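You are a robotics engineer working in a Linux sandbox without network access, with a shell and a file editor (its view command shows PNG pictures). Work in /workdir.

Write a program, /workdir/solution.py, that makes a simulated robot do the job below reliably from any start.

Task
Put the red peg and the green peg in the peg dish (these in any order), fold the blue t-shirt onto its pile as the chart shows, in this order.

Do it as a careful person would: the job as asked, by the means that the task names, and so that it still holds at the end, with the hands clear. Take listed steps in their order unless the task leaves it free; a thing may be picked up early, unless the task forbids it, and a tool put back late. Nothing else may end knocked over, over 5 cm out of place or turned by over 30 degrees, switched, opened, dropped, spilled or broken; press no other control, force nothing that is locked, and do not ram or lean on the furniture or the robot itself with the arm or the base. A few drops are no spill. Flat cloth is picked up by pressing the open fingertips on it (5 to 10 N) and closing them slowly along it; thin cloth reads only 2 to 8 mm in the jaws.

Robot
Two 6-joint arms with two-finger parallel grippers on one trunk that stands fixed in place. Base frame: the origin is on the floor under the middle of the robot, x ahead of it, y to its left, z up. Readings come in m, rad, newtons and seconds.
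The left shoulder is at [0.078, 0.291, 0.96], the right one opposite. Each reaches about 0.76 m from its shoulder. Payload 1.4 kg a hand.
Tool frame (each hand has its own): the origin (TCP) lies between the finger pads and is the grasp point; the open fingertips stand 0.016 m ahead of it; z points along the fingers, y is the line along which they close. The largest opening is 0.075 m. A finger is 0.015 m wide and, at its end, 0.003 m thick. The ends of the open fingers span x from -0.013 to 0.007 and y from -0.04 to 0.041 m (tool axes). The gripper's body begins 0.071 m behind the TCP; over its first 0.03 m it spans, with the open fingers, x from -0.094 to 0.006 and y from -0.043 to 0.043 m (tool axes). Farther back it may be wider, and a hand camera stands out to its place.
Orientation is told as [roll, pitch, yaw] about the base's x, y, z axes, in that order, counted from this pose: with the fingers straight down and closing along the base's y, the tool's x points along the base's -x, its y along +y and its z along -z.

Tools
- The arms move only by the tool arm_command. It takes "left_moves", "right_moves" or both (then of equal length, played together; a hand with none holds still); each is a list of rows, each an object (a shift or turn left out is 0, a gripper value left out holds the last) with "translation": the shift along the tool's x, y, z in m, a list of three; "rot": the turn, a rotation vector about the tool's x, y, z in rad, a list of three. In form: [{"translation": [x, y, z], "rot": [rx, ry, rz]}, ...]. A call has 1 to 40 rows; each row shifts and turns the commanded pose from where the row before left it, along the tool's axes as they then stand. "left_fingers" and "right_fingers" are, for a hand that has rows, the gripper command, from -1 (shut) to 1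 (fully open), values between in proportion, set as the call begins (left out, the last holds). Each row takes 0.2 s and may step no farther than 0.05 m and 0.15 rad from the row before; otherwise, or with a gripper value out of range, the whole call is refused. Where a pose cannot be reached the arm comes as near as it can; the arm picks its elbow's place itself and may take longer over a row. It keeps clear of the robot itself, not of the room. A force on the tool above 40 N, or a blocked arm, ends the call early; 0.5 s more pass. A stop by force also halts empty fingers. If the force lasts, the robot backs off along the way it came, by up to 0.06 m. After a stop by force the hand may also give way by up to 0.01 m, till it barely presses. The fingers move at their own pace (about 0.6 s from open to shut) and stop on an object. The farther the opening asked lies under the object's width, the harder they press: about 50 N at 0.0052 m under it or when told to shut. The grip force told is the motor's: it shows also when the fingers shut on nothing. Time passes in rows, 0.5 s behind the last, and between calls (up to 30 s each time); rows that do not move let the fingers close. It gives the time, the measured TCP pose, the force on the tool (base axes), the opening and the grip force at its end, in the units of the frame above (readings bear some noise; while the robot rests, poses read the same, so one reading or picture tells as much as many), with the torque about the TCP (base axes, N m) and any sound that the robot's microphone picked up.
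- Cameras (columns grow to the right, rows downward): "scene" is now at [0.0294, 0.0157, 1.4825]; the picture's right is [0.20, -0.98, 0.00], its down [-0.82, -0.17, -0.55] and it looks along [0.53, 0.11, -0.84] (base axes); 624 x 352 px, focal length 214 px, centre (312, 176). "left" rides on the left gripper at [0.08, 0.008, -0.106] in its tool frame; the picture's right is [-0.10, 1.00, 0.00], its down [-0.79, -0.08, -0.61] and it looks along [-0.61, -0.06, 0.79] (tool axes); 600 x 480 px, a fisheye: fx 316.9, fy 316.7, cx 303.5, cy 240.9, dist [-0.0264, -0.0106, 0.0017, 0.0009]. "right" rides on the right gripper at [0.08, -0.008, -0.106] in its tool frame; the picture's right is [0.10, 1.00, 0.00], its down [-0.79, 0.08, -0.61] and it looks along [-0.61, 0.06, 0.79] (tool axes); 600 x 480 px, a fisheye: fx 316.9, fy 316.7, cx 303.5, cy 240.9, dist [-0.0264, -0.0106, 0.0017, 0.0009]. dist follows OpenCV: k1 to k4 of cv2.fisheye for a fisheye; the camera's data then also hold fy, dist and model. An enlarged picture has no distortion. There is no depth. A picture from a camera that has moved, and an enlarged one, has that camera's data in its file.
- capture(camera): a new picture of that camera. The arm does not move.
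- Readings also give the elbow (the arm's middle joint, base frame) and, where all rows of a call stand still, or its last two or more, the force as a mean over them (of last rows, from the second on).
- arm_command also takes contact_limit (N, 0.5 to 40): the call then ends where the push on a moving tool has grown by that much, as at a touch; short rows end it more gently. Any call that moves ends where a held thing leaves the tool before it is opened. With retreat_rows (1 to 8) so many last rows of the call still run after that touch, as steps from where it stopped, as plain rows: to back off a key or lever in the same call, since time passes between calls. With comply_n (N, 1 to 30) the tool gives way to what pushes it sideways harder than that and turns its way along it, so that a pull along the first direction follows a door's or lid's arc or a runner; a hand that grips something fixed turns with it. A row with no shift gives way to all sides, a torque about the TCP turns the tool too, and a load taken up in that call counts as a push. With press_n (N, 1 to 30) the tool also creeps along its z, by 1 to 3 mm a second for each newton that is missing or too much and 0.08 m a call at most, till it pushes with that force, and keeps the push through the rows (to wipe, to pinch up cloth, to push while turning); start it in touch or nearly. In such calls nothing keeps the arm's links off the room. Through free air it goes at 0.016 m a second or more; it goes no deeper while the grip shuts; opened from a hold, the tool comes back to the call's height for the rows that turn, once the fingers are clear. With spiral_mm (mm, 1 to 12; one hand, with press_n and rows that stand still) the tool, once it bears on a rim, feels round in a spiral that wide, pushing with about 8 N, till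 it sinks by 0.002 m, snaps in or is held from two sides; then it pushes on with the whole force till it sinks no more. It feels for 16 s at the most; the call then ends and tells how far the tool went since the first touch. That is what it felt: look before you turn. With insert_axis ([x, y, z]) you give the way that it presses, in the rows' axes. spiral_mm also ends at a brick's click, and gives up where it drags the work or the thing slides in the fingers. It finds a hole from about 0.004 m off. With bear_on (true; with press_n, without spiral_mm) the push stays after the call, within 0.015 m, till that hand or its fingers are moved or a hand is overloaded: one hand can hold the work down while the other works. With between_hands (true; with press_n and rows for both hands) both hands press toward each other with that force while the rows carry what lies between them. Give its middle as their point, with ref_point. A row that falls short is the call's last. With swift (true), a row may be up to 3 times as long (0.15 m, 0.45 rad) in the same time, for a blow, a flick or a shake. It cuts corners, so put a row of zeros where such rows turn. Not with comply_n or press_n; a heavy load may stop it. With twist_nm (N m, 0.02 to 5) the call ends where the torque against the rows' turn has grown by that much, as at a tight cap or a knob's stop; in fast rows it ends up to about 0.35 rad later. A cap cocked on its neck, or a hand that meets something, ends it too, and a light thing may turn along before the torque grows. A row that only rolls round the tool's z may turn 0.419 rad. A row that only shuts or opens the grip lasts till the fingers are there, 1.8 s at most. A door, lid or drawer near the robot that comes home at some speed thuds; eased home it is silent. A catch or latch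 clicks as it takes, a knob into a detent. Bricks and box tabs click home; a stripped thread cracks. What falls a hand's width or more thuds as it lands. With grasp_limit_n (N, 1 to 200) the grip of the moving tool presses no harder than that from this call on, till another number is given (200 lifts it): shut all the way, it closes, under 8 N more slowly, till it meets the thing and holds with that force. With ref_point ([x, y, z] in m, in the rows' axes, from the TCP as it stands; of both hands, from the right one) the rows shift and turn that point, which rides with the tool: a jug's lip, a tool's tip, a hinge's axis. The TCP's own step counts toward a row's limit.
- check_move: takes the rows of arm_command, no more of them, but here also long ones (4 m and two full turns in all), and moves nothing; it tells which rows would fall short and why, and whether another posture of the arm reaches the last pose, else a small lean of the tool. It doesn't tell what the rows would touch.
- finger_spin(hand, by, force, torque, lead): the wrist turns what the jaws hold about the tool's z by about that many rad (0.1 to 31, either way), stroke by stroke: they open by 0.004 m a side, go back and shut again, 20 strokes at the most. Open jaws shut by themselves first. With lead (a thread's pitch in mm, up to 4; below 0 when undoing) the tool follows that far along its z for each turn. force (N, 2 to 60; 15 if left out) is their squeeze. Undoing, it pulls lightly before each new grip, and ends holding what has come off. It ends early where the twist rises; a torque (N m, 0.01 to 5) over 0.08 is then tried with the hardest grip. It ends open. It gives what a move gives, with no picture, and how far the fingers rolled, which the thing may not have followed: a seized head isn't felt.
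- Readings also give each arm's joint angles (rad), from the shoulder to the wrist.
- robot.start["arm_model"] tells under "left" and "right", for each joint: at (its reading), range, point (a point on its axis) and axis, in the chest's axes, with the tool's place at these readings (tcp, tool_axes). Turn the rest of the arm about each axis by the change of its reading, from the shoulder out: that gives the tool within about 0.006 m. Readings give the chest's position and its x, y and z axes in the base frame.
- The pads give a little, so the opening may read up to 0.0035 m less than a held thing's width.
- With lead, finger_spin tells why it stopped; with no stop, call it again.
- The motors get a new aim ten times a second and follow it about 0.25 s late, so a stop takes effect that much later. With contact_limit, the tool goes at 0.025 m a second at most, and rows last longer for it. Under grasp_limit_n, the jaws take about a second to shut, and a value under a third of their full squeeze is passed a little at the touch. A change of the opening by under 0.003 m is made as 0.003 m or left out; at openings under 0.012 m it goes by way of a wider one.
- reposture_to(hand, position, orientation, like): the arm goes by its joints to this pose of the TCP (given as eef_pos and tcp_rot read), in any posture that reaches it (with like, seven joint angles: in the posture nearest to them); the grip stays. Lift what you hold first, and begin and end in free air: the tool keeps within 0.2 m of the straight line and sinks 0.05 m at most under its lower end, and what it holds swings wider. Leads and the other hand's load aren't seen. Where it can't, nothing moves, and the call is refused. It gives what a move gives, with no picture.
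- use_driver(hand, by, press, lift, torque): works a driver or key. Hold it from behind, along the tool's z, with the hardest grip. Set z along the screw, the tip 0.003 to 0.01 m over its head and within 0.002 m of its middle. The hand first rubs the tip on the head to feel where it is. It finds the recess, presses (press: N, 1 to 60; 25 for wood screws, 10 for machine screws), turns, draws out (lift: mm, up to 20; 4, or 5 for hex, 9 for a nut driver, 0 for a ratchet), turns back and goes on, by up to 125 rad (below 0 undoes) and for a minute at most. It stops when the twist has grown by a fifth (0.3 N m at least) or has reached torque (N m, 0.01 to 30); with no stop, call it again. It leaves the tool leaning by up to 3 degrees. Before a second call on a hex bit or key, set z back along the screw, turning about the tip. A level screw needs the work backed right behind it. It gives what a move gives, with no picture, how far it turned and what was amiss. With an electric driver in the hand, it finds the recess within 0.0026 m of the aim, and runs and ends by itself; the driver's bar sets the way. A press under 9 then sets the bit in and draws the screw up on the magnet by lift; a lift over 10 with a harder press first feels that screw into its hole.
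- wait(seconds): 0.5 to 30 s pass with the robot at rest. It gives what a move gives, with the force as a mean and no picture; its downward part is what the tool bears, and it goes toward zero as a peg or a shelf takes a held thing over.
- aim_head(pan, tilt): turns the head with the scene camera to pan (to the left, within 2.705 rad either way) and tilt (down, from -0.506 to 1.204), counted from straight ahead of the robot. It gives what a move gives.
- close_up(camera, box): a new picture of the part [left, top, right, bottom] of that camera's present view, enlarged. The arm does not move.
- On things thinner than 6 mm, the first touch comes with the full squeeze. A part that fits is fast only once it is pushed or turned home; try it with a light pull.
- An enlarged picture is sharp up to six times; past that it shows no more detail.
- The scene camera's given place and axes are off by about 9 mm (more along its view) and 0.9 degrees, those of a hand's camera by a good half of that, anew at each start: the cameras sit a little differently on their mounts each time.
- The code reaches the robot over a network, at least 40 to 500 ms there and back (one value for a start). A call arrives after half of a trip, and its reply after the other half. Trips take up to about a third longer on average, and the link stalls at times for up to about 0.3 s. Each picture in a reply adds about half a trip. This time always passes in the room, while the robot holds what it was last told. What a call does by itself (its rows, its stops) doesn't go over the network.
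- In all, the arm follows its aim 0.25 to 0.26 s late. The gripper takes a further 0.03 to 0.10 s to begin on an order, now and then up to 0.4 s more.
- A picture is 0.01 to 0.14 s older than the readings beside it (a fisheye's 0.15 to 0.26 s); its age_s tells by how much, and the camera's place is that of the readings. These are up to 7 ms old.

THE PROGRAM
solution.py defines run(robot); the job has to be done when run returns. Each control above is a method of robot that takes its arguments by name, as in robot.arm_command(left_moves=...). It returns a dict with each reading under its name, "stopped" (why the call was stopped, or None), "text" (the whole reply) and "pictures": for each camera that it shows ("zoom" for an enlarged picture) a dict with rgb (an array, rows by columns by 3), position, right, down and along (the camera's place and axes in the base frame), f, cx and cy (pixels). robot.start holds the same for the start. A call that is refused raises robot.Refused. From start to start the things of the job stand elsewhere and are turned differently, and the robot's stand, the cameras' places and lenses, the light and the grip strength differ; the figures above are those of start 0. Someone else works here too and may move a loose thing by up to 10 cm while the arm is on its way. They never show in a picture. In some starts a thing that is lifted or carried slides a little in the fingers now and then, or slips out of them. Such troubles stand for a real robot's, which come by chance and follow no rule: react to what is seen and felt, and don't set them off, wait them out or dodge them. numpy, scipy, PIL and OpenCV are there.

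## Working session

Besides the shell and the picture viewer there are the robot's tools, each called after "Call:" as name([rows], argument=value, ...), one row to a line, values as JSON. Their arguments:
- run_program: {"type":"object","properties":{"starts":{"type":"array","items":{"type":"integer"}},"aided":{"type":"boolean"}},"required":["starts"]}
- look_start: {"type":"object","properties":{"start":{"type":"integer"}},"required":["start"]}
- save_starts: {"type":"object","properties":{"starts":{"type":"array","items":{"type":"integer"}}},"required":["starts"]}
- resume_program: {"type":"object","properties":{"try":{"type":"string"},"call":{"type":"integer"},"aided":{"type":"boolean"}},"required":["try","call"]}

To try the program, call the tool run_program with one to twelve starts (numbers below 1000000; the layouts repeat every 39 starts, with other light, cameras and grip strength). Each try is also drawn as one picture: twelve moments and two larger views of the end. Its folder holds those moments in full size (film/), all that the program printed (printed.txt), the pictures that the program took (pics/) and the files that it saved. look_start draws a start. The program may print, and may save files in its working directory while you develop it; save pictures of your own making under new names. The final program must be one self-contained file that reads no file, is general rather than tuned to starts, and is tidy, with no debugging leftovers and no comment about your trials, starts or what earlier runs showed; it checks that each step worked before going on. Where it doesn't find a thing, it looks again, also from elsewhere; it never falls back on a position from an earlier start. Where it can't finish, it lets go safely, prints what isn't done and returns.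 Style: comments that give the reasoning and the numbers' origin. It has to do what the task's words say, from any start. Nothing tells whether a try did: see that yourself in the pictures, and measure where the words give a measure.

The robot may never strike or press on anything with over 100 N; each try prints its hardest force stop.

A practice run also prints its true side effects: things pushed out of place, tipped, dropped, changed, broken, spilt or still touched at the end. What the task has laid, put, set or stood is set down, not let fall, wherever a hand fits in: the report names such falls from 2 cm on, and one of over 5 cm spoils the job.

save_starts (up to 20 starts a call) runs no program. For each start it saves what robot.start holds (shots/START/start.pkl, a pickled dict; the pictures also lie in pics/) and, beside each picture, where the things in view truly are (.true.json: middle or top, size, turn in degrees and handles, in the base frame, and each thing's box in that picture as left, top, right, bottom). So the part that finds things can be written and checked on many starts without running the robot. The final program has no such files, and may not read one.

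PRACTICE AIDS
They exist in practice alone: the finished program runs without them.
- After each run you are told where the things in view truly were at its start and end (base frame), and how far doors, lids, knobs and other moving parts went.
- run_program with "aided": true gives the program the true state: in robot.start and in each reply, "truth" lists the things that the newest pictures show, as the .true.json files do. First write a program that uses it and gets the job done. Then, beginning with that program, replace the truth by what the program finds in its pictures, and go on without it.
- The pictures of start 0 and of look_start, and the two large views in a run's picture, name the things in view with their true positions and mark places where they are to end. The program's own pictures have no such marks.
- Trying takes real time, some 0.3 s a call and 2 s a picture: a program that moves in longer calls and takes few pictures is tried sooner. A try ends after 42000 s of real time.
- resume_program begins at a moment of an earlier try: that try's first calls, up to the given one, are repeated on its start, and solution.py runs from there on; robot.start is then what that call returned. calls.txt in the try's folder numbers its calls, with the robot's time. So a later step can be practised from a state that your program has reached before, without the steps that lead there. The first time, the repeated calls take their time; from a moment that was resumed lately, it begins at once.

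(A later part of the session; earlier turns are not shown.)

View /workdir/view/a.png

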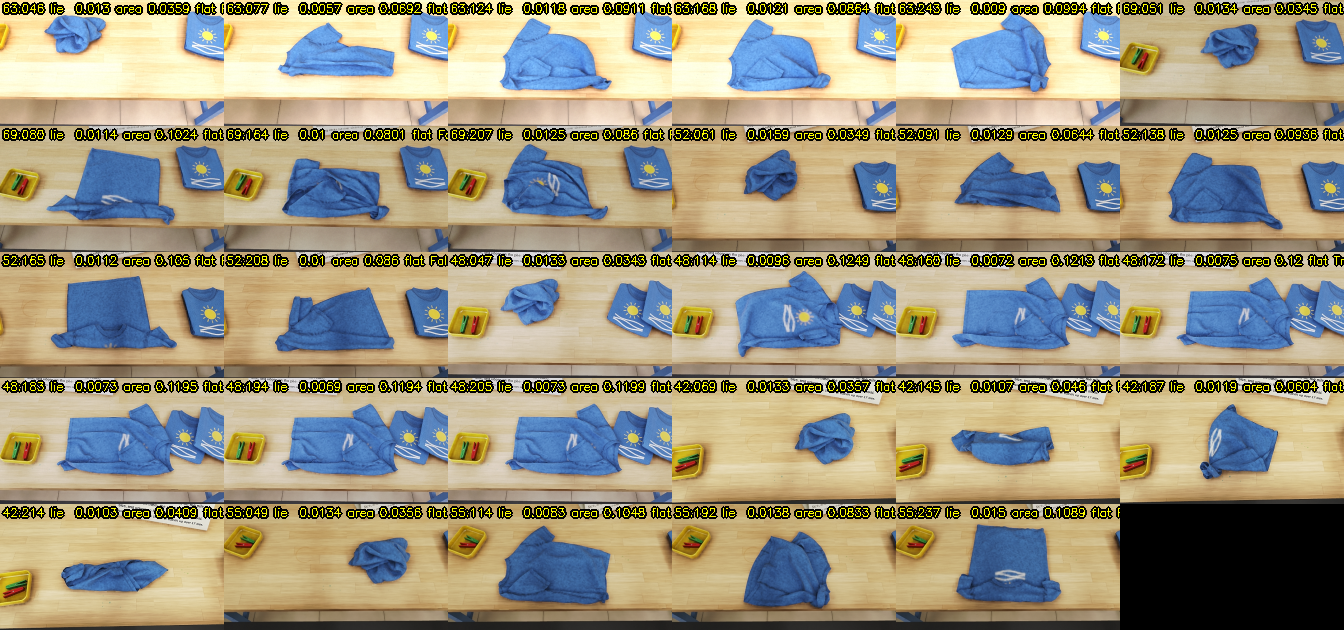

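View /workdir/view/b.png

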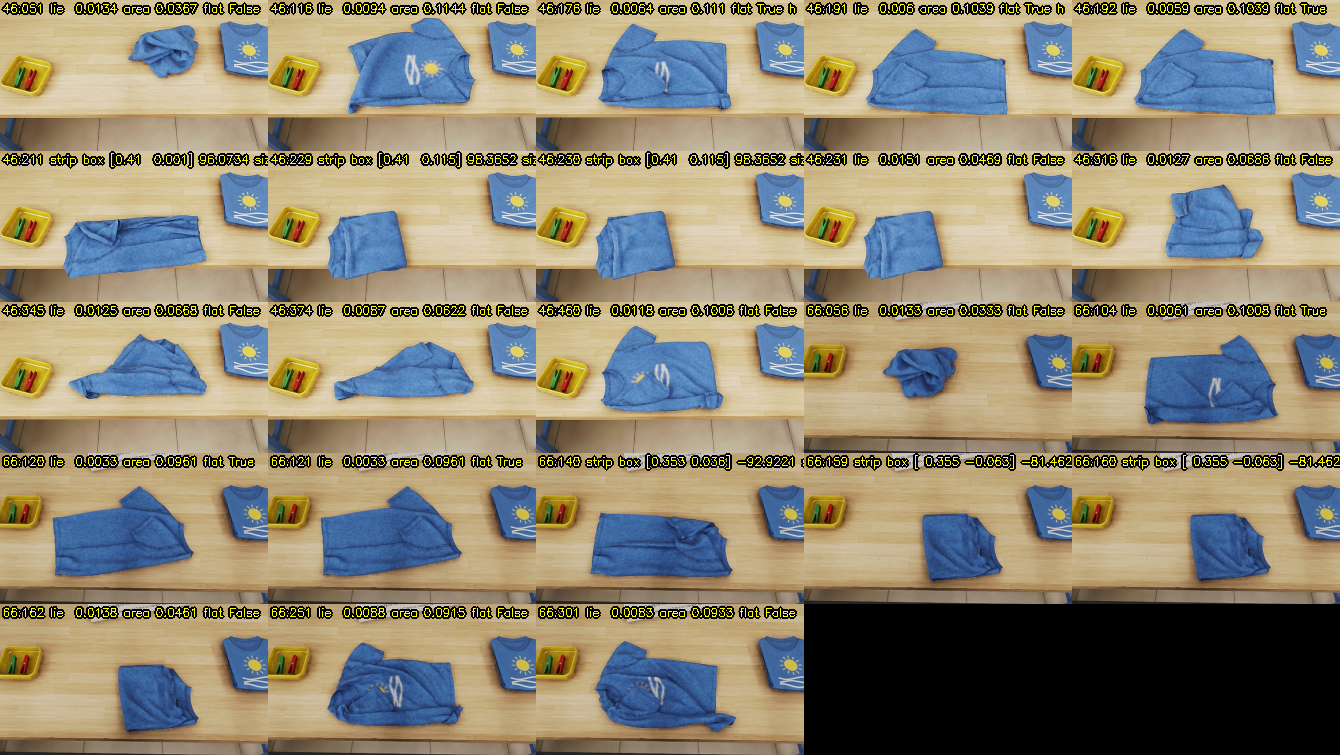

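```bash
cd /workdir && ls && wc -l p/*.py && cat p/a_head.py p/h_spread.py
```

```text
build.sh
e.py
e1.py
e2.py
e3.py
e4.py
e5.py
emu.sh
old
p
pics
rep.sh
runs
shots
sim
solution.py
src
start0
tools
view
   61 p/a_head.py
  101 p/b_kin.py
  198 p/c_plan.py
  230 p/d_see.py
  201 p/e_arms.py
  149 p/f_pegs.py
  213 p/f_push.py
  156 p/g_cloth.py
  324 p/h_spread.py
  154 p/i_fold.py
   24 p/j_run.py
 1811 total
"""Put two pegs in their dish, then fold a crumpled t-shirt onto its pile."""
import contextlib
import itertools

import cv2
import numpy as np
from scipy import ndimage
from scipy.spatial.transform import Rotation

TABLE = 0.74                       # height of the table top, m
UP = np.array([0.0, 0.0, 1.0])
HANDS = ('left', 'right')
LEFT, RIGHT = 0, 1


class Trouble(Exception):
    """A step that cannot be done."""


class Slip(Trouble):
    """A step that went wrong, and is worth another try."""


class Blocked(Slip):
    """A pose that the arms did not get to."""


def length(v):
    return np.sqrt(np.einsum('...i,...i', v, v))


def unit(v):
    return v / (length(v)[..., None] + 1e-12)


def heading(angle):
    return np.stack([np.cos(angle), np.sin(angle)], -1)


def bearing(v):
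    return np.arctan2(v[..., 1], v[..., 0])


def across(v):
    """The level vector v turned a quarter to the left."""
    return np.stack([-v[..., 1], v[..., 0]], -1)


def beyond(values):
    return np.maximum(values, 0)


def wrap(angle, period=2 * np.pi):
    return (angle + period / 2) % period - period / 2


def at_height(xy, z):
    xy = np.asarray(xy)[..., :2]
    return np.concatenate([xy, np.broadcast_to(z, xy.shape[:-1])[..., None]], -1)


# ---------------------------------------------------------------- spreading the shirt
# The outline of half the shirt as it lies flat: distance from the middle line, height above the hem.
PATTERN = np.array([[0.04, 0], [0.148, 0], [0.15, 0.245], [0.19, 0.23], [0.245, 0.305], [0.137, 0.378], [0.052, 0.423]])
HALF_BODY, SHIRT_LENGTH = PATTERN[2, 0], PATTERN[-1, 1]
LONGEST = 0.52                                  # the shirt's diagonal: it hangs no lower than this
FOLDED_WIDTH, FOLDED_LENGTH = 0.18, 0.22        # as the chart and the pile have them
FOLD = FOLDED_WIDTH / 2 - 0.004                 # soft folds bulge, so they are made a little tight
TOLERANCE = 0.025                               # by the task, for the size and for the edges on the pile


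class Stage:
    """The place on the table where the shirt is worked on, lying sideways, with the pile and the dish.

    "out" runs across the shirt, away from the robot, and "along" to the left.
    """

    def __init__(self, body, table):
        self.body, self.table = body, table
        self.pile = find_pile(body, table)
        self.dish = Box(body, 'dish', dish_map, DISH_SIZE, DISH_RIM, *rectangle(table.dish)[::2])
        x, y, turn = (a.ravel() for a in np.meshgrid(
            np.arange(0.25, 0.6, 0.01), np.arange(-0.36, 0.36, 0.015), np.arange(-1.0, 0.55, 0.1)))
        middle = np.stack([x, y], -1)

        def spots(outs, alongs):
            return placed(np.array(list(itertools.product(outs, alongs))), middle, turn)

        covered = spots([-0.1, 0, 0.1, 0.2, 0.25], np.linspace(-0.23, 0.23, 5))
        cost = (beyond(0.025 - sample(distance_to(table.chart), covered)).max(1)
                + 3 * beyond(0.005 - sample(table.depth, covered)).max(1)
                + 2 * beyond(0.27 - spots([-0.11], [-0.18, 0.18])[..., 0]).max(1) + 0.05 * turn ** 2)
        for hand in BOTH:
            corners = np.hstack([spots([0.137], [0.197 * SIDE[hand]]), spots([0.18], [0.14 * SIDE[hand]])])
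            cost += 6 * beyond(length(corners - WAIST[hand, :2]) - 0.48).max(1) ** 2
        best = np.argmin(cost)
        self.middle, self.out, self.along = middle[best], heading(turn[best]), across(heading(turn[best]))
        self.near = max(-0.1, 0.04 - sample(table.depth, self.middle))     # loose cloth slides off an edge
        note('stage', self.middle, turn[best], 'cost', cost[best])  #dev

    def at(self, out, along=0.0):
        """A place on the stage, as the hands reckon it."""
        offset = (self.body.offset(LEFT) + self.body.offset(RIGHT)) / 2
        return self.middle + offset + out * self.out + along * self.along

    def shirt(self, height=0.003):
        """Map of the shirt, from a picture of the stage or else of the whole table."""
        for region in (self.middle + np.array([[-0.2, -0.38], [0.36, 0.38], [-0.2, 0.38], [0.36, -0.38]]), None):
            self.view = self.body.scene(region)
            allowed = ~grown(self.pile.cover, 0.012) & ~self.table.chart & (self.table.depth > -0.06)
            if found := parts(cloth_map(self.view, TABLE + height) & allowed & (length(MAP_POINTS) < 0.95), 0.006):
                tell(self.body, 'seen')  #dev
                return found[0]
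        raise Trouble('the shirt is not in sight')

    def free(self, *things):
        """Map of the distance to the chart, some other things, and the table's edge."""
        return np.minimum(distance_to(np.any([self.table.chart, *things], 0)), self.table.depth + 0.03)

    def clear(self):
        """Slide the pile and the dish out of the 0.26 m to either side that the shirt takes."""
        for box, side, other in ((self.pile, -1, self.dish), (self.dish, 1, self.pile)):
            def gap(middle, angle):
                return np.min(side * (placed(CORNERS * box.size, middle, angle) - self.middle) @ self.along, -1)

            def cost(middle, angle):
                return (beyond(0.285 - gap(middle, angle)) + 0.2 * box.from_home(middle, angle)
                        + beyond(0.05 - sample(self.table.depth, middle)) + beyond(0.32 - middle[..., 0]))

            if gap(box.middle, box.angle) < 0.25:
                if box is self.pile:
                    box.drag(cost)
                else:
                    box.push(cost, self.free(other.map, self.shirt()))

    def restore(self):
        for box, other in ((self.pile, self.dish), (self.dish, self.pile)):
            if box.from_home(box.middle, box.angle) > 0.025:
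                box.push(box.from_home, self.free(other.map))


class Lie:
    """How the shirt lies, by the outline of its far side: its hem's middle, and its ways across and up."""

    def __init__(self, cloth, stage):
        edge, start = along_border(PATTERN, 0.016) - [0.1, 0.2], MAP_POINTS[cloth].mean(0) + 0.08 * stage.out
        fits = [fit_shape(cloth, edge * [1, -SIDE[hand]], start, bearing(stage.out), 0.12, 0.7) for hand in BOTH]
        # The outer half of the sleeve does not count in the end; it does no harm if that lies tucked in.
        fits = [fit_shape(cloth, edge[edge[:, 0] < 0.08] * [1, -SIDE[hand]], *fits[hand][1:], 0.012, 0.12) for hand in BOTH]
        self.hem_hand = int(np.argmin([fit[0] for fit in fits]))
        misfit, middle, angle = fits[self.hem_hand]
        self.cloth, self.out = cloth, heading(angle)
        self.up = -SIDE[self.hem_hand] * across(self.out)
        self.origin = middle - 0.1 * self.out - 0.2 * self.up
        # A smooth side fits within 0.005 m, and the shirt then shows 0.11 square metres.
        self.flat = misfit < 0.008 and area(cloth) > 0.085
        point, inward, straight = straight_side(cloth, -self.out)
        self.fold, self.inward = point, -inward
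        folds = [(self.at(0, up) - point) @ self.inward for up in (0.0, SHIRT_LENGTH)]
        self.neat = self.flat and straight > 0.22 and all(abs(fold - FOLD) < TOLERANCE for fold in folds)
        note('lie: misfit', misfit, 'area', area(cloth), 'flat', self.flat, 'hem', self.hem_hand, 'turn', np.degrees(angle), 'straight', straight, 'folds', np.array(folds), 'neat', self.neat)  #dev

    def at(self, out, up):
        return self.origin + out * self.out + up * self.up


def hanging(body, stage):
    """How far the shirt hangs below the two hands at most, and at the median; and whether its print shows."""
    view, tips = body.scene(), np.array([body.tip(hand) for hand in BOTH])
    line = np.linspace(tips[0] + at_height(0.06 * stage.along, 0.0), tips[1] - at_height(0.06 * stage.along, 0.0), 100)
    drops = np.arange(0.03, tips[0, 2] - TABLE + 0.03, 0.004)
    pixels = view.pixels(line - drops[:, None, None] * UP)
    columns, rows = np.moveaxis(np.clip(pixels, 0, np.array(view.blue.shape[::-1]) - 1).astype(int), -1, 0)
    shown = sample(grown(stage.pile.cover, 0.02).astype(float), view.cast(pixels, TABLE)) == 0
    lowest = np.sort(np.max((view.blue[rows, columns] & shown) * drops[:, None], 0))
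    suns = np.count_nonzero((view.sun[rows, columns] & shown)[drops < 0.27])
    note('hung', lowest[-3], 'median', np.median(lowest), 'low quarter', lowest[25], 'sun', suns, 'spread', length(tips[0] - tips[-1])); look(body, 'hung')  #dev
    return lowest[-3], np.median(lowest), suns > 15


def draw_taut(body, middle, way, height):
    """Lift the shirt by both hands and part them till it is taut. Returns how far apart they are."""
    lift(body, abreast(middle, way, max(spread_of(body), 0.2)), height)
    # Taut cloth holds the soft arms back by about half of a step.
    while (spread := spread_of(body)) < LONGEST - 0.03:
        carry(body, {hand: [at_height(place, TABLE + height)] for hand, place in abreast(middle, way, spread + 0.045).items()})
        note('spread', spread, 'gain', spread_of(body) - spread)  #dev
        if spread_of(body) < spread + 0.031:
            break
    return spread_of(body) - 0.015


def from_tip(stage, cloth, hands, direction=None):
    """The cloth's outline from the tip on that stands out the most in a direction, or else from the middle."""
    border, middle = outline(grown(grown(cloth, -0.007), 0.007)), MAP_POINTS[cloth].mean(0)
    reach = length(border[:, None] - WAIST[hands, :2])
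    worth = (length(border - middle) if direction is None else (border - middle) @ unit(direction))
    worth -= 2 * (beyond(reach.min(1) - PINCH_REACH - 0.01) + beyond(0.02 - sample(stage.table.depth, border))
                  + beyond(0.27 - border[:, 0]))
    return np.roll(border, -np.argmax(ndimage.uniform_filter1d(worth, 5, mode='wrap')), 0)


def pick_at(cloth, tip):
    point = within(cloth, tip)
    return point, bearing(across(tip - point)), np.pi / 2


def take_tip(body, stage, cloth, direction):
    """Pinch one tip of the lying shirt. Returns the hand that has it."""
    tip = from_tip(stage, cloth, BOTH, direction)[0]
    hand = int(np.argmin(length(tip - WAIST[:, :2])))
    pinch(body, cloth, {hand: pick_at(cloth, tip)})
    return hand


def trail(body, stage, holder, lowest):
    """Hang the shirt from one hand, and draw it out across the table till the hand is at some height."""
    way = SIDE[holder] * stage.along
    end = stage.at(stage.near + 0.12) + 0.25 * way
    lift(body, {holder: end - 0.44 * way}, LONGEST - 0.01)
    lay(body, {holder: end}, way, 0.46, 0.44, lowest)


def take_lowest(body, stage, holder):
    """Pinch with the other hand the tip that hangs lowest from one."""
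    trail(body, stage, holder, 0.07)
    other, cloth = 1 - holder, stage.shirt()
    pinch(body, cloth, {other: pick_at(cloth, from_tip(stage, cloth, [other], SIDE[other] * stage.along)[0])})
    return other


def lay_doubled(body, stage, holder, spread):
    """Lay down the shirt that hangs by opposite corners, with its lowest tips out, and let go of one of them."""
    side, other = SIDE[holder], 1 - holder
    ends = abreast(stage.at(stage.near, side * min(0.15 - spread / 2, 0)), -stage.out, spread)
    lay(body, ends, -stage.out, 0.285, np.clip(0.53 - ends[holder][0], 0.18, 0.285), 0.08)
    # The hand that keeps its grip leans out of the head's view of the cloth.
    carry(body, {other: [at_height(stage.at(stage.near + 0.03, -side * min(spread / 2, 0.17)), TABLE + 0.03)],
                 holder: [at_height(ends[holder], TABLE + 0.08)]}, leans=[0.6 * side * stage.along], spins=(0, 0))
    withdraw(body, [other])


def take_neighbour(body, stage, holder):
    """Pinch the corner next to the held one, which is the farthest tip on that hand's side.

    Table shows on the line from a sleeve to the hem. Then the shoulder is taken instead, which
    lies 0.155 m farther round; by its sleeve the shirt would hang too long to be laid down.
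    """
    side, other, cloth = SIDE[holder], 1 - holder, stage.shirt()
    border = from_tip(stage, cloth, [other], stage.out + 0.3 * side * stage.along)
    tip, way = border[0], unit(body.tip(holder)[:2] - border[0])
    beside = (tip + np.linspace(0.08, 0.15, 8)[:, None, None] * way
              + np.linspace(0.015, 0.035, 5)[:, None] * side * across(way))
    light = stage.view.on_level(TABLE, stage.view.light, points=beside)[0]
    bare = np.mean((sample(cloth.astype(float), beside) < 0.5) & (light > np.log(70)))
    note('ROUND neighbour bare', bare, 'tip', tip)  #dev
    if bare > 0.25:
        border = border[::-int(side)]
        tip = border[np.argmax(length(border - tip) > 0.155)]
    pinch(body, cloth, {other: pick_at(cloth, tip)})
    return other


def take_far_end(body, stage, holder, spread):
    """Lay down sideways the shirt that hangs by one end, and pinch the other end of the holder's side."""
    side, other = SIDE[holder], 1 - holder
    way = heading(bearing(side * stage.along) + 0.15 * side)
    inward, end = side * across(way), stage.at(0.12, 0.23 * side)
    # Each stop is a distance from the end, one toward the robot, and a height. The nearer hand
    # comes down half way, since farther on it would be under the other arm.
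    stops = {holder: [(0.4, 0, 0.44), (0.4, 0, 0.395), (0.375, 0, 0.355), (0.2, 0, 0.25), (0.02, 0, 0.07)]}
    stops[other] = [(back, spread, height) for back, _, height in stops[holder][:-1]] + [(0.17, 0.75 * spread, 0.03)]
    carry(body, {hand: [at_height(end - back * way + near * inward, TABLE + height) for back, near, height in stops[hand]]
                 for hand in BOTH}, speed=0.3)
    withdraw(body, [other])
    cloth = stage.shirt()
    tip = chord(cloth, body.tip(holder)[:2] - body.offset(holder) + 0.03 * inward, way)[0]
    pinch(body, cloth, {other: (within(cloth, tip + 0.022 * way, 0.0), bearing(inward), np.pi / 2)})
    return other


def lay_toward(body, stage, ends, out, hung):
    """Lay the hanging shirt down toward the robot, till the hands are at {hand: place}, and let it go.

    A sleeve hangs up to 0.1 m lower than the body, curled toward the robot, and is brushed out over
    the table first, from as far out as the chart allows. The body is drawn 0.03 m, which smooths it.
    Returns whether the print went down.
    """
    far = min(min((stage.at(0.305) - end) @ out, sample(distance_to(stage.table.chart), end + 0.25 * out) + 0.235)
              for end in ends.values())
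    lift(body, {hand: end + far * out for hand, end in ends.items()}, hung + 0.12)
    face_down, laid = hanging(body, stage)[2], min(hung + 0.03, far - 0.025)
    lay(body, ends, -out, hung, laid, first=[(far - 0.01, hung + 0.08), (laid + 0.015, hung + 0.055)])
    look(body, 'laid')  #dev
    withdraw(body, BOTH)
    return face_down


def open_up(body, stage, cloth, direction):
    """Pass the shirt from corner to corner till it hangs by one of its sides, and lay it down.

    What hangs lowest is a corner, and the hand with the older grip goes for it. How the shirt
    hangs between two hands tells what they hold: by PATTERN, its median drop is under 0.22 m
    from a diagonal, 0.25 to 0.34 m from a side, and more from an end. Of the ends, the hem is
    0.26 m wide between the pinches, and the sleeves over 0.36 m.
    """
    newer = take_lowest(body, stage, take_tip(body, stage, cloth, direction))
    for _ in range(5):
        spread = draw_taut(body, stage.at(0.16), -stage.out, 0.48)
        deepest, median, _ = hanging(body, stage)
        ends = abreast(stage.at(max(stage.near, -0.085)), -stage.out, spread)
        note('ROUND', 'diagonal' if median < 0.235 else 'end' if median > 0.3 and spread < 0.31 else 'side' if median < 0.345 else 'sleeves', 'newer', newer)  #dev
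        if deepest < 0.21:
            break                       # a pinch has caught two parts of the shirt
        if median < 0.235:
            lay_doubled(body, stage, newer, spread)
            newer = take_neighbour(body, stage, newer)
        elif median > 0.3 and spread < 0.31:
            newer = take_far_end(body, stage, newer, spread)
        elif median < 0.345:
            lay_toward(body, stage, ends, stage.out, 0.26)
            break
        else:
            lay_toward(body, stage, ends, stage.out, 0.33)
            cloth = stage.shirt()
            pinch(body, cloth, {hand: pick_at(cloth, from_tip(stage, cloth, [hand], stage.out + SIDE[hand] * stage.along)[0])
                                for hand in BOTH})
    put_down(body, stage)


def turn_over(body, stage, lie):
    """Lift the shirt by the line on which its far side is to be folded, and lay it down toward the robot.

    That turns it over, with that side and its sleeve folded in on top. Returns whether it then
    lies face down.
    """
    line = FOLD - 0.015                 # the ridge in the fingers falls outward when it is let go
    hem, shoulder = chord(lie.cloth, lie.at(line, 0.2), lie.up)
    hem = chord(lie.cloth, hem + 0.018 * lie.up, lie.out)[1] - (HALF_BODY - line + 0.004) * lie.out
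    pinch(body, lie.cloth, {lie.hem_hand: (hem, bearing(lie.out), 0.4),
                            1 - lie.hem_hand: (shoulder - 0.022 * lie.up, bearing(lie.out), 0.4)})
    # The shoulders need the most reach later on, so it is laid as far toward the hem's side as
    # leaves the near hem corner within reach of the other hand.
    shifts = SIDE[lie.hem_hand] * np.linspace(-0.06, 0.03, 10)
    corners = stage.at(-0.075, shifts[:, None] + 0.18 * SIDE[lie.hem_hand])
    shift = shifts[np.argmin(np.abs(length(corners - WAIST[1 - lie.hem_hand, :2]) - 0.56))]
    # The shoulders lie a little farther out, which leaves both hands room there when the hem comes up.
    out = heading(bearing(stage.out) + 0.07 * SIDE[lie.hem_hand])
    ends = abreast(stage.at(0.008 - FOLD, shift), -out, spread_of(body) + 0.012)
    return lay_toward(body, stage, ends, out, HALF_BODY + line + 0.006)


def put_down(body, stage):
    """Lay on the stage what the hands still hold up, and park them open."""
    held = [hand for hand in BOTH if holds(body, hand) and body.tip(hand)[2] > TABLE + 0.035]
    withdraw(body, [hand for hand in BOTH if hand not in held])
    with contextlib.suppress(Slip):
        if len(held) == 2:
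            lay_toward(body, stage, abreast(stage.at(0.0), -stage.out, min(spread_of(body), 0.4)), stage.out, 0.26)
        elif held:
            trail(body, stage, held[0], 0.02)
    withdraw(body, BOTH)


def spread_out(body, stage):
    """Work on the shirt till it lies face down with its near side folded in."""
    face_down, turns = False, 0
    # Of a shirt that has been laid down the farthest tip is a free one; after a miss another is taken.
    directions = itertools.chain([None], itertools.cycle(stage.out + np.outer([0, 1, 0, -1], stage.along)))
    for _ in range(ROUNDS):
        lie = Lie(stage.shirt(), stage)
        if lie.neat and face_down:
            return
        face_down, turns = False, turns + 1 if lie.flat and turns < 4 else 0
        try:
            if turns:
                face_down = turn_over(body, stage, lie)
            else:
                open_up(body, stage, lie.cloth, next(directions))
        except Slip as slip:
            note('SLIP', slip)  #dev
            put_down(body, stage)
    raise Trouble('the shirt could not be spread out')
```

```bash
cd /workdir && cat p/g_cloth.py p/i_fold.py p/j_run.py e.py
```

```text
# ---------------------------------------------------------------- handling cloth
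PINCH_OPENING, PINCH_FORCE = 0.04, 6.0    # the ridge between the jaws is half the opening high
PINCH_TILT = 0.45                         # fingers that lean more slide over the cloth
PINCH_REACH = 0.565                       # from the waist, with that tilt
HOVER = 0.07                              # fingertips pass over any fold at this height


def within(cloth, tip, least=0.022):
    """The point nearest to a tip of the cloth at which both fingertips are on it."""
    inner = MAP_POINTS[grown(cloth, -0.014)]
    gaps = length(inner - tip)
    return inner[np.argmin(np.where(gaps > least, gaps, 1))]


def chord(cloth, point, direction):
    """The first and the last place at which a line through a point lies on the cloth."""
    line = point + np.arange(-0.5, 0.5, CELL / 2)[:, None] * direction
    line = line[sample(cloth.astype(float), line) > 0.5]
    if not len(line):
        raise Slip('the shirt does not lie as it should')
    return line[[0, -1]]


def seen_shift(view, cloth, point, guess, level):
    """How far the cloth round a point lies, in a hand's view, from where a map has it."""
    near = CELL * np.stack(np.mgrid[-32:33, -32:33], -1)
    around = point + guess + CELL * np.stack(np.mgrid[-50:51, -50:51], -1)
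    shape = sample(cloth.astype(float), point + near)
    weight = np.exp(-(length(near) / 0.045) ** 2)
    blue = sample(cloth_map(view, level).astype(float), around)
    known = view.on_level(level, ~view.hidden, points=around)[0]
    misfit = sum(cv2.matchTemplate(a.astype(np.float32), b.astype(np.float32), cv2.TM_CCORR)
                 for a, b in ((known * blue, weight * (1 - shape)), (known * (1 - blue), weight * shape)))
    shifts = CELL * np.stack(np.mgrid[-18:19, -18:19], -1)
    misfit = misfit / weight.sum() + 20 * length(shifts) ** 2       # along a straight edge, stay
    note('shift', guess + shifts.reshape(-1, 2)[np.argmin(misfit)], 'misfit', misfit.min())  #dev
    return guess + shifts.reshape(-1, 2)[np.argmin(misfit)]


def hover(body, cloth, picks, level, height=HOVER, tilt=PINCH_TILT, later=(None, None)):
    """Hold the hands over {hand: (point of a map, direction of the jaws' travel, slack of that)}.

    Each hand's camera then tells where that hand has the point, which is added to its offsets.
    Returns the places at which the hands touch the table there.
    """
    options = [(np.zeros(1), q[None]) for q in body.joints()]
    for hand, (point, closing, slack) in picks.items():
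        options[hand] = grips(body.room, hand, at_height(point + body.offset(hand), level - 0.003),
                              closing, slack, tilt, later[hand])
    for wider in (0, 1.5 * MARGIN, 3 * MARGIN, np.inf):
        poses = best_pair(options, [height * (hand in picks) for hand in BOTH], wider)
        if poses is None:
            raise Blocked('the cloth is out of reach')
        with contextlib.suppress(Blocked):
            body.transit({hand: shifted(hand, poses[hand], height * UP) for hand in picks}, opening=PINCH_OPENING)
            break
    places = {}
    for hand, (point, _, _) in picks.items():
        guess = body.offset(hand)
        body.offsets[hand].append(seen_shift(body.hand_view(hand), cloth, point, guess, level))
        tip, body.pinched[hand], _ = forward(hand, poses[hand])
        places[hand] = tip + at_height(body.offsets[hand][-1] - guess, 0.0)
        note('hover', hand, point, 'closing', np.degrees(bearing(body.pinched[hand][:, 1])), 'tilt', np.arccos(-body.pinched[hand][2, 2]))  #dev
    return places


def pinch(body, cloth, picks, level=TABLE + 0.003, later=(None, None)):
    """Pinch the cloth up at some picks. Returns the points of the map that the hands have come to."""
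    body.press(hover(body, cloth, picks, level, later=later), PINCH_FORCE)
    body.fingers(picks, 0.0)
    peek(body, picks)  #dev
    check_hold(body, picks)
    return {hand: body.tip(hand)[:2] - body.offsets[hand][-1] for hand in picks}


def holds(body, hand):
    """Shut jaws read nothing, and one fold of the shirt 0.002 m."""
    return 0.001 < body.opening(hand) < 0.025


def check_hold(body, hands):
    if not all(holds(body, hand) for hand in hands):
        raise Slip('the cloth is not in the fingers')


def carry(body, stops, speed=0.35, leans=None, spins=None):
    """Lead the held cloth through {hand: points}; the hands tilt as their reach requires.

    Two hands swing round their middle. They turn with the line between them, or else by their
    spins. leans tells for each stop which way, and by how many rad, the wrists go ahead of the fingers.
    """
    hands = sorted(stops)
    knots = np.stack([np.vstack([body.tip(hand), stops[hand]]) for hand in hands], 1)
    middle, half = knots.mean(1), knots[:, 0] - knots.mean(1)
    values = np.c_[middle, length(half[:, :2]), np.unwrap(bearing(half)), half[:, 2],
                   np.zeros((len(knots), 2)) if leans is None else np.vstack([np.zeros(2), leans])]
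    fine = np.linspace(0, len(knots) - 1, 4 * len(knots) - 3)[1:]
    steps = np.stack([np.interp(fine, np.arange(len(knots)), column) for column in values.T], -1)
    half = at_height(steps[:, 3:4] * heading(steps[:, 4]), steps[:, 5])
    axes = {}
    for hand in hands:
        turns = steps[:, 4] - values[0, 4] if spins is None else spins[hand] * np.minimum(1.3 * fine / fine[-1], 1)
        axes[hand] = np.array([leaned(turned(body.pinched[hand], turn), lean) for turn, lean in zip(turns, steps[:, 6:])])
        body.pinched[hand] = turned(body.pinched[hand], turns[-1])
    body.lead({hand: steps[:, :3] + sign * half for hand, sign in zip(hands, (1, -1))},
              0.012 if leans is None else 0.04, axes, speed=speed)
    check_hold(body, hands)


def withdraw(body, hands, wipe=None):
    """Open the fingers, draw them out of the ridge, and park the hands.

    A wipe goes across the ridge, about as a vector says, so that the rear finger lays it flat.
    """
    hands = [hand for hand in hands if not body.parked(hand)]
    if not hands:
        return
    body.fingers(hands, PINCH_OPENING)
    tracks = {hand: body.tip(hand) + np.outer([0.004, 0.05], UP) for hand in hands}
    for hand in hands if wipe is not None else []:
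        closing = body.pinched[hand][:2, 1]
        way = length(wipe) * unit(wipe + (closing @ wipe) * closing)
        tracks[hand] = body.tip(hand) + at_height(np.outer([0.3, 0.6, 0.9, 1, 1], way), [0, -0.002, -0.002, 0.01, 0.05])
    body.lead(tracks, 0.05, speed=0.24 if wipe is None else 0.14)
    peek(body, hands)  #dev
    body.park(hands)


def spread_of(body):
    return length(body.tip(LEFT) - body.tip(RIGHT))


def abreast(middle, way, spread):
    """Places of the two hands, some way apart, that go side by side along a way toward the robot."""
    return {hand: middle - SIDE[hand] * spread / 2 * across(way) for hand in BOTH}


def lift(body, places, height):
    """Lift the shirt clear of the table, and bring the hands to {hand: place} at a height."""
    clear = max(TABLE + 0.18, *(body.tip(hand)[2] for hand in places))
    carry(body, {hand: [at_height(body.tip(hand), clear), at_height(place, TABLE + height)]
                 for hand, place in places.items()}, speed=0.4)


def lay(body, ends, way, hung, laid, lowest=0.018, first=()):
    """Lay some length of the hanging shirt down while the hands go along a way to {hand: place}.

    The face that looks along the way goes down. The hands run ahead of the cloth at first, so
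    that it leaves the table at 60 degrees and is drawn out flat. Each stop, also of those that
    come first, is a distance from the end and a height.
    """
    stops = [*first, (laid, hung + 0.01), (laid - 0.025, hung - 0.03), (0.23 * laid, hung - 0.49 * laid), (0.0, hung - 0.92 * laid)]
    carry(body, {hand: [at_height(end - back * way, TABLE + max(height, lowest)) for back, height in stops]
                 for hand, end in ends.items()}, speed=0.3)


# ---------------------------------------------------------------- folding the shirt
INSET = 0.017           # pinches lie this far inside an edge, so that both fingertips are on the cloth
BENDS = 0.048           # the bend at a fold and that under the fingers take up this much of a flap


def fold_over(body, ways, thickness, wipe, lean, turning):
    """Carry what the hands hold over an arc, by {hand: vector}, and let it go on cloth of some thickness.

    The ridge in the fingers stays upright while the flap turns over, so the edge ends curled back.
    To keep that curl plain and open, the fingers lean back, and the turning hands take on the
    mirror image of their grips.
    """
    arc = np.array([[0.04, 0, 0.5], [0.16, 0, 0.9], [0.4, 0, 1], [0.7, 0.3, 0.95], [0.92, 0.7, 0.5], [1, 1, 0]])
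    stops = {hand: at_height(body.tip(hand)[:2] + arc[:, :1] * way,
                             TABLE + 0.005 + arc[:, 1:] @ [thickness, np.clip(0.35 * length(way), 0.04, 0.11)])
             for hand, way in ways.items()}
    spins = [2 * wrap(bearing(ways[hand]) - bearing(body.pinched[hand][:, 1]), np.pi) * (hand in turning) for hand in BOTH]
    carry(body, stops, 0.2, np.outer(lean * arc[:, 0], unit(ways[LEFT])), np.clip(spins, -1.3, 1.3))
    look(body, 'folded'); peek(body, BOTH)  #dev
    withdraw(body, BOTH, wipe * unit(ways[LEFT]))


def fold_far_side(body, stage):
    """Fold the far side in by its hem corner and its sleeve, as far out on that as the hand reaches."""
    lie = Lie(stage.shirt(), stage)
    if not lie.neat:
        raise Slip('the shirt does not lie flat')
    sleeve_hand = 1 - lie.hem_hand
    corner = chord(lie.cloth, lie.at(0.12, 0.2), lie.up)[0] + 0.022 * lie.up
    corner = chord(lie.cloth, corner, lie.out)[1] - INSET * lie.out
    spots = [lie.at(out, up) for out, up in np.linspace([0.245, 0.305], [0.18, 0.335], 8)]
    spots = [within(lie.cloth, spot, 0.02 * (k == 0)) for k, spot in enumerate(spots)]
    sleeve = next((spot for spot in spots if length(spot + body.offset(sleeve_hand) - WAIST[sleeve_hand, :2]) < PINCH_REACH + 0.012), spots[-1])
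    points = pinch(body, lie.cloth, {lie.hem_hand: (corner, bearing(lie.out), 0.4),
                                     sleeve_hand: (sleeve, bearing(lie.out) + 0.6 * SIDE[sleeve_hand], 0.5)})
    fold_over(body, {hand: (BENDS - 2 * ((point - lie.fold) @ lie.inward - 2 * FOLD + 0.004)) * lie.inward
                     for hand, point in points.items()}, 0.012, 0.08, 0.5, BOTH)
    return lie


def lower_corners(cloth, up):
    """Picks at the two corners of the end opposite to up, the one nearer to the robot first,
    each with the side on which it lies; then the way up, the width and the length."""
    middle, up, wide, long = box_of(cloth, up)
    aside = across(up) * np.sign(across(up) @ middle)
    sides = chord(cloth, middle - (long / 2 - 0.035) * up, aside) + np.outer([INSET, -INSET], aside)
    corners = [chord(cloth, side, up)[0] + INSET * up for side in sides]
    note('box', middle, np.degrees(bearing(up)), 'size', wide, long, 'fill', area(cloth) / wide / long, 'widths', np.array([length(np.diff(chord(cloth, middle + a * long * up, aside), axis=0))[0] for a in (-0.42, -0.2, 0, 0.2, 0.38)]))  #dev
    return corners, np.sign(across(up) @ aside) * np.array([-1, 1]), middle, up, wide, long


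def fold_hem_up(body, stage, lie):
    """Fold the hem of the strip up to the shoulders; the hand that has to reach across takes the near corner."""
    cloth = stage.shirt(0.008)
    corners, sides, middle, up, wide, long = lower_corners(cloth, lie.up)
    if abs(wide - FOLDED_WIDTH) > TOLERANCE or abs(long - SHIRT_LENGTH) > 2 * TOLERANCE:
        raise Slip('the sides are not folded in neatly')
    hands = (1 - lie.hem_hand, lie.hem_hand)
    points = pinch(body, cloth, {hand: (corner, bearing(up) - 0.6 * side, 0.4) for hand, corner, side in zip(hands, corners, sides)},
                   TABLE + 0.006)
    # The next pinch draws some of the upper half round the fold, so that is made 0.01 m too near the neck.
    fold = long / 2 - (FOLDED_LENGTH - 0.01)
    fold_over(body, {hand: (2 * (fold - (points[hand] - middle) @ up) - BENDS) * up + 0.004 * side * across(up)
                     for hand, side in zip(hands, sides)}, 0.022, 0.07, 0.0, [lie.hem_hand])
    return up


def fetch_pile(stage, package):
    """Draw the pile to where both hands reach all its corners, as near to its own place as can be."""
    pile, free = stage.pile, np.minimum(distance_to(package | stage.dish.map | stage.table.chart), stage.table.depth + 0.05)

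    def cost(middle, angle):
        gap = sample(free, placed(pile.border[::4], middle, angle)).min(-1)
        total = (0.05 * pile.from_home(middle, angle) + beyond(middle[..., 0] - pile.home[0][0] - 0.02)
                 + beyond(0.035 - gap) + 3 * beyond(0.012 - gap))
        for hand in BOTH:
            far, near = np.moveaxis(placed(np.array([[0.125, 0.075], [-0.095, 0.075]]) * [1, SIDE[hand]], middle, angle), -2, 0)
            total += (0.4 * beyond(length(far - WAIST[hand, :2]) - 0.64) + 0.4 * beyond(length(near - WAIST[hand, :2]) - 0.52)
                      + beyond(0.3 - near[..., 0]))
        return total

    pile.beside = package
    pile.locate()
    pile.drag(cost)
    pile.beside = np.zeros(MAP_SHAPE, bool)


def lay_on_pile(body, pile, ends, hung):
    """Lay the hanging package down from the collar on, till the hands with its fold are at {hand: place}."""
    collar = heading(pile.angle)
    stops = np.array([[hung + 0.01, hung + 0.005, 0], [hung - 0.015, hung - 0.025, 0], [0.055, 0.5 * hung - 0.015, 0.1],
                      [0.012, 0.03, 0.35], [0.0, 0.014, 0.4]])
    with body.room.touching('pile'):
        carry(body, {hand: at_height(ends[hand] + stops[:, :1] * collar, PILE_TOP + stops[:, 1]) for hand in BOTH},
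              0.15, -stops[:, 2:] * collar)
        look(body, 'package laid'); peek(body, BOTH)  #dev
        withdraw(body, BOTH, -0.045 * collar)
    pile.top = PILE_TOP + 0.025
    body.room.put('pile', pile.map, pile.top)


def put_on_pile(body, stage, up):
    """Hang the folded shirt up by its fold and lay it on the pile from the collar on, which turns it over."""
    pile = stage.pile
    cloth = stage.shirt(0.012)
    corners, sides, middle, up, wide, long = lower_corners(cloth, up)
    if abs(wide - FOLDED_WIDTH) > TOLERANCE or abs(long - FOLDED_LENGTH) > 1.5 * TOLERANCE:
        raise Slip('the hem is not folded up neatly')
    fetch_pile(stage, cloth)
    collar, cloth = heading(pile.angle), cloth | pile.map
    # The corner on the left of the way up ends on the right of the way to the collar.
    hands = [RIGHT if side > 0 else LEFT for side in sides]
    near_edge = pile.middle - (FOLDED_LENGTH / 2 - 0.016) * collar
    spots = {hand: near_edge + SIDE[hand] * (wide / 2 - INSET) * across(collar) for hand in BOTH}
    with body.room.touching('pile'):
        hover(body, cloth, {hand: (spots[hand], pile.angle, 0.7) for hand in BOTH}, PILE_TOP - 0.012, 0.05, 0.85)
    shifts = [offsets[-1] for offsets in body.offsets]
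    points = pinch(body, cloth, {hand: (corner, bearing(up) - 0.15 * side, 0.8) for hand, corner, side in zip(hands, corners, sides)},
                   TABLE + 0.012, [(at_height(spots[hand], PILE_TOP), pile.angle + np.pi - bearing(up)) for hand in BOTH])
    note('fold reads', body.opening(LEFT), body.opening(RIGHT))  #dev
    hung = long - INSET + 0.008
    ends = {hand: near_edge + shifts[hand] + (0.004 * SIDE[hand] - (points[hand] - middle) @ across(up)) * across(collar)
            for hand in BOTH}
    carry(body, {hand: [at_height(points[hand] + body.offsets[hand][-1] + 0.03 * up, TABLE + 0.1),
                        at_height(points[hand] + body.offsets[hand][-1] + 0.14 * up, PILE_TOP + hung + 0.02),
                        at_height(ends[hand] + (hung + 0.015) * collar, PILE_TOP + hung + 0.03)] for hand in BOTH}, 0.2)
    look(body, 'package hung'); peek(body, BOTH)  #dev
    lay_on_pile(body, pile, ends, hung)
    body.scene(pile.middle + 0.17 * heading(np.arange(8) * np.pi / 4)); tell(body, 'ON PILE'); note('pile was', pile.middle, np.degrees(pile.angle))  #dev


def with_retry(step, body, stage, *more):
    """Each step first checks how the shirt lies, so one that slipped can simply be begun again."""
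    for last in (False, True):
        try:
            return step(body, stage, *more)
        except Slip as slip:
            note('SLIP', slip)  #dev
            put_down(body, stage)
            if last:
                raise


def fold_shirt(body, stage):
    for _ in range(ATTEMPTS):
        stage.clear()
        spread_out(body, stage)
        with contextlib.suppress(Slip):
            lie = with_retry(fold_far_side, body, stage)
            up = with_retry(fold_hem_up, body, stage, lie)
            return with_retry(put_on_pile, body, stage, up)
    raise Trouble('the shirt is not folded')


# ---------------------------------------------------------------- the job
def run(robot):
    body, stage, left_to_do = Body(robot), None, ['the pegs into the dish', 'the shirt onto its pile']
    try:
        table = Table(body)
        put_pegs(body, table)
        del left_to_do[0]
        stage = Stage(body, table)
        fold_shirt(body, stage)
        del left_to_do[0]
    except (Trouble, robot.Refused) as trouble:
        print(f'Not done: {" and ".join(left_to_do)}, since {trouble}.')
        note(_tb.format_exc())  #dev
    try:
        if stage:
            put_down(body, stage)
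            stage.restore()
        body.park()
    except (Trouble, robot.Refused) as trouble:
        print(f'Not done: tidying up, since {trouble}.')
        note(_tb.format_exc())  #dev
    note('ALL DONE', left_to_do); slabs(body)  #dev


ROUNDS, PEEK, CAP, ATTEMPTS = (4 if "EMU" in globals() else 9), False, 115, 2
def zoom(body, pile, tag):
    body.park(); body.scene(pile.middle + 0.17 * heading(np.arange(8) * np.pi / 4)); tell(body, tag); slabs(body)
_far = fold_far_side
def fold_far_side(*a):
    globals().update(PEEK=True, CAP=175); return _far(*a)
_restore = Stage.restore
def _restore2(stage):
    body, pile = stage.body, stage.pile
    _restore(stage); zoom(body, pile, 'restored')
    if pile.top == PILE_TOP: return
    body.room.touched = 'pile'
    for spot in placed(np.array([[0.05, 0.04], [0.05, -0.04], [-0.05, -0.04], [-0.05, 0.04]]), pile.middle, pile.angle):
        tip = at_height(spot + body.offset(RIGHT), PILE_TOP + 0.018)
        q = grips(body.room, RIGHT, tip, pile.angle, 1.5, 0.3)[1][0]
        body.transit({RIGHT: shifted(RIGHT, q, 0.05 * UP)}, opening=FULL_OPENING); peek(body, [RIGHT])
        body.press({RIGHT: tip}, 6.0); body.lead({RIGHT: [tip + 0.05 * UP]})
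    zoom(body, pile, 'patted')
def main(robot):
    emu = "EMU" in globals(); flat = _os.environ.get('FLAT')
    if not flat and robot.start.get('t', 9) is not None and robot.start.get('t', 9) < 1: return _run(robot)
    if emu:
        for k, p in enumerate(EMU.pegs): p[0][:2] = np.array(EMU.L['dish'][:2]) + [0, 0.04 * k - 0.02]
    body = resumed(robot); table = Table(body); stage = Stage(body, table)
    if emu and flat:
        globals().update(TOLERANCE=0.06, ROUNDS=5)
        stage.clear(); EMU.cl.place(stage.at(0.01), bearing(int(flat) * stage.along), False); EMU.cl.settle(0.2)
    if not emu: stage.clear = lambda: None; globals().update(TOLERANCE=0.05, ROUNDS=3, CAP=75, ATTEMPTS=1)
    fold_shirt(body, stage); slabs(body); _restore2(stage); note('ALL DONE')
```

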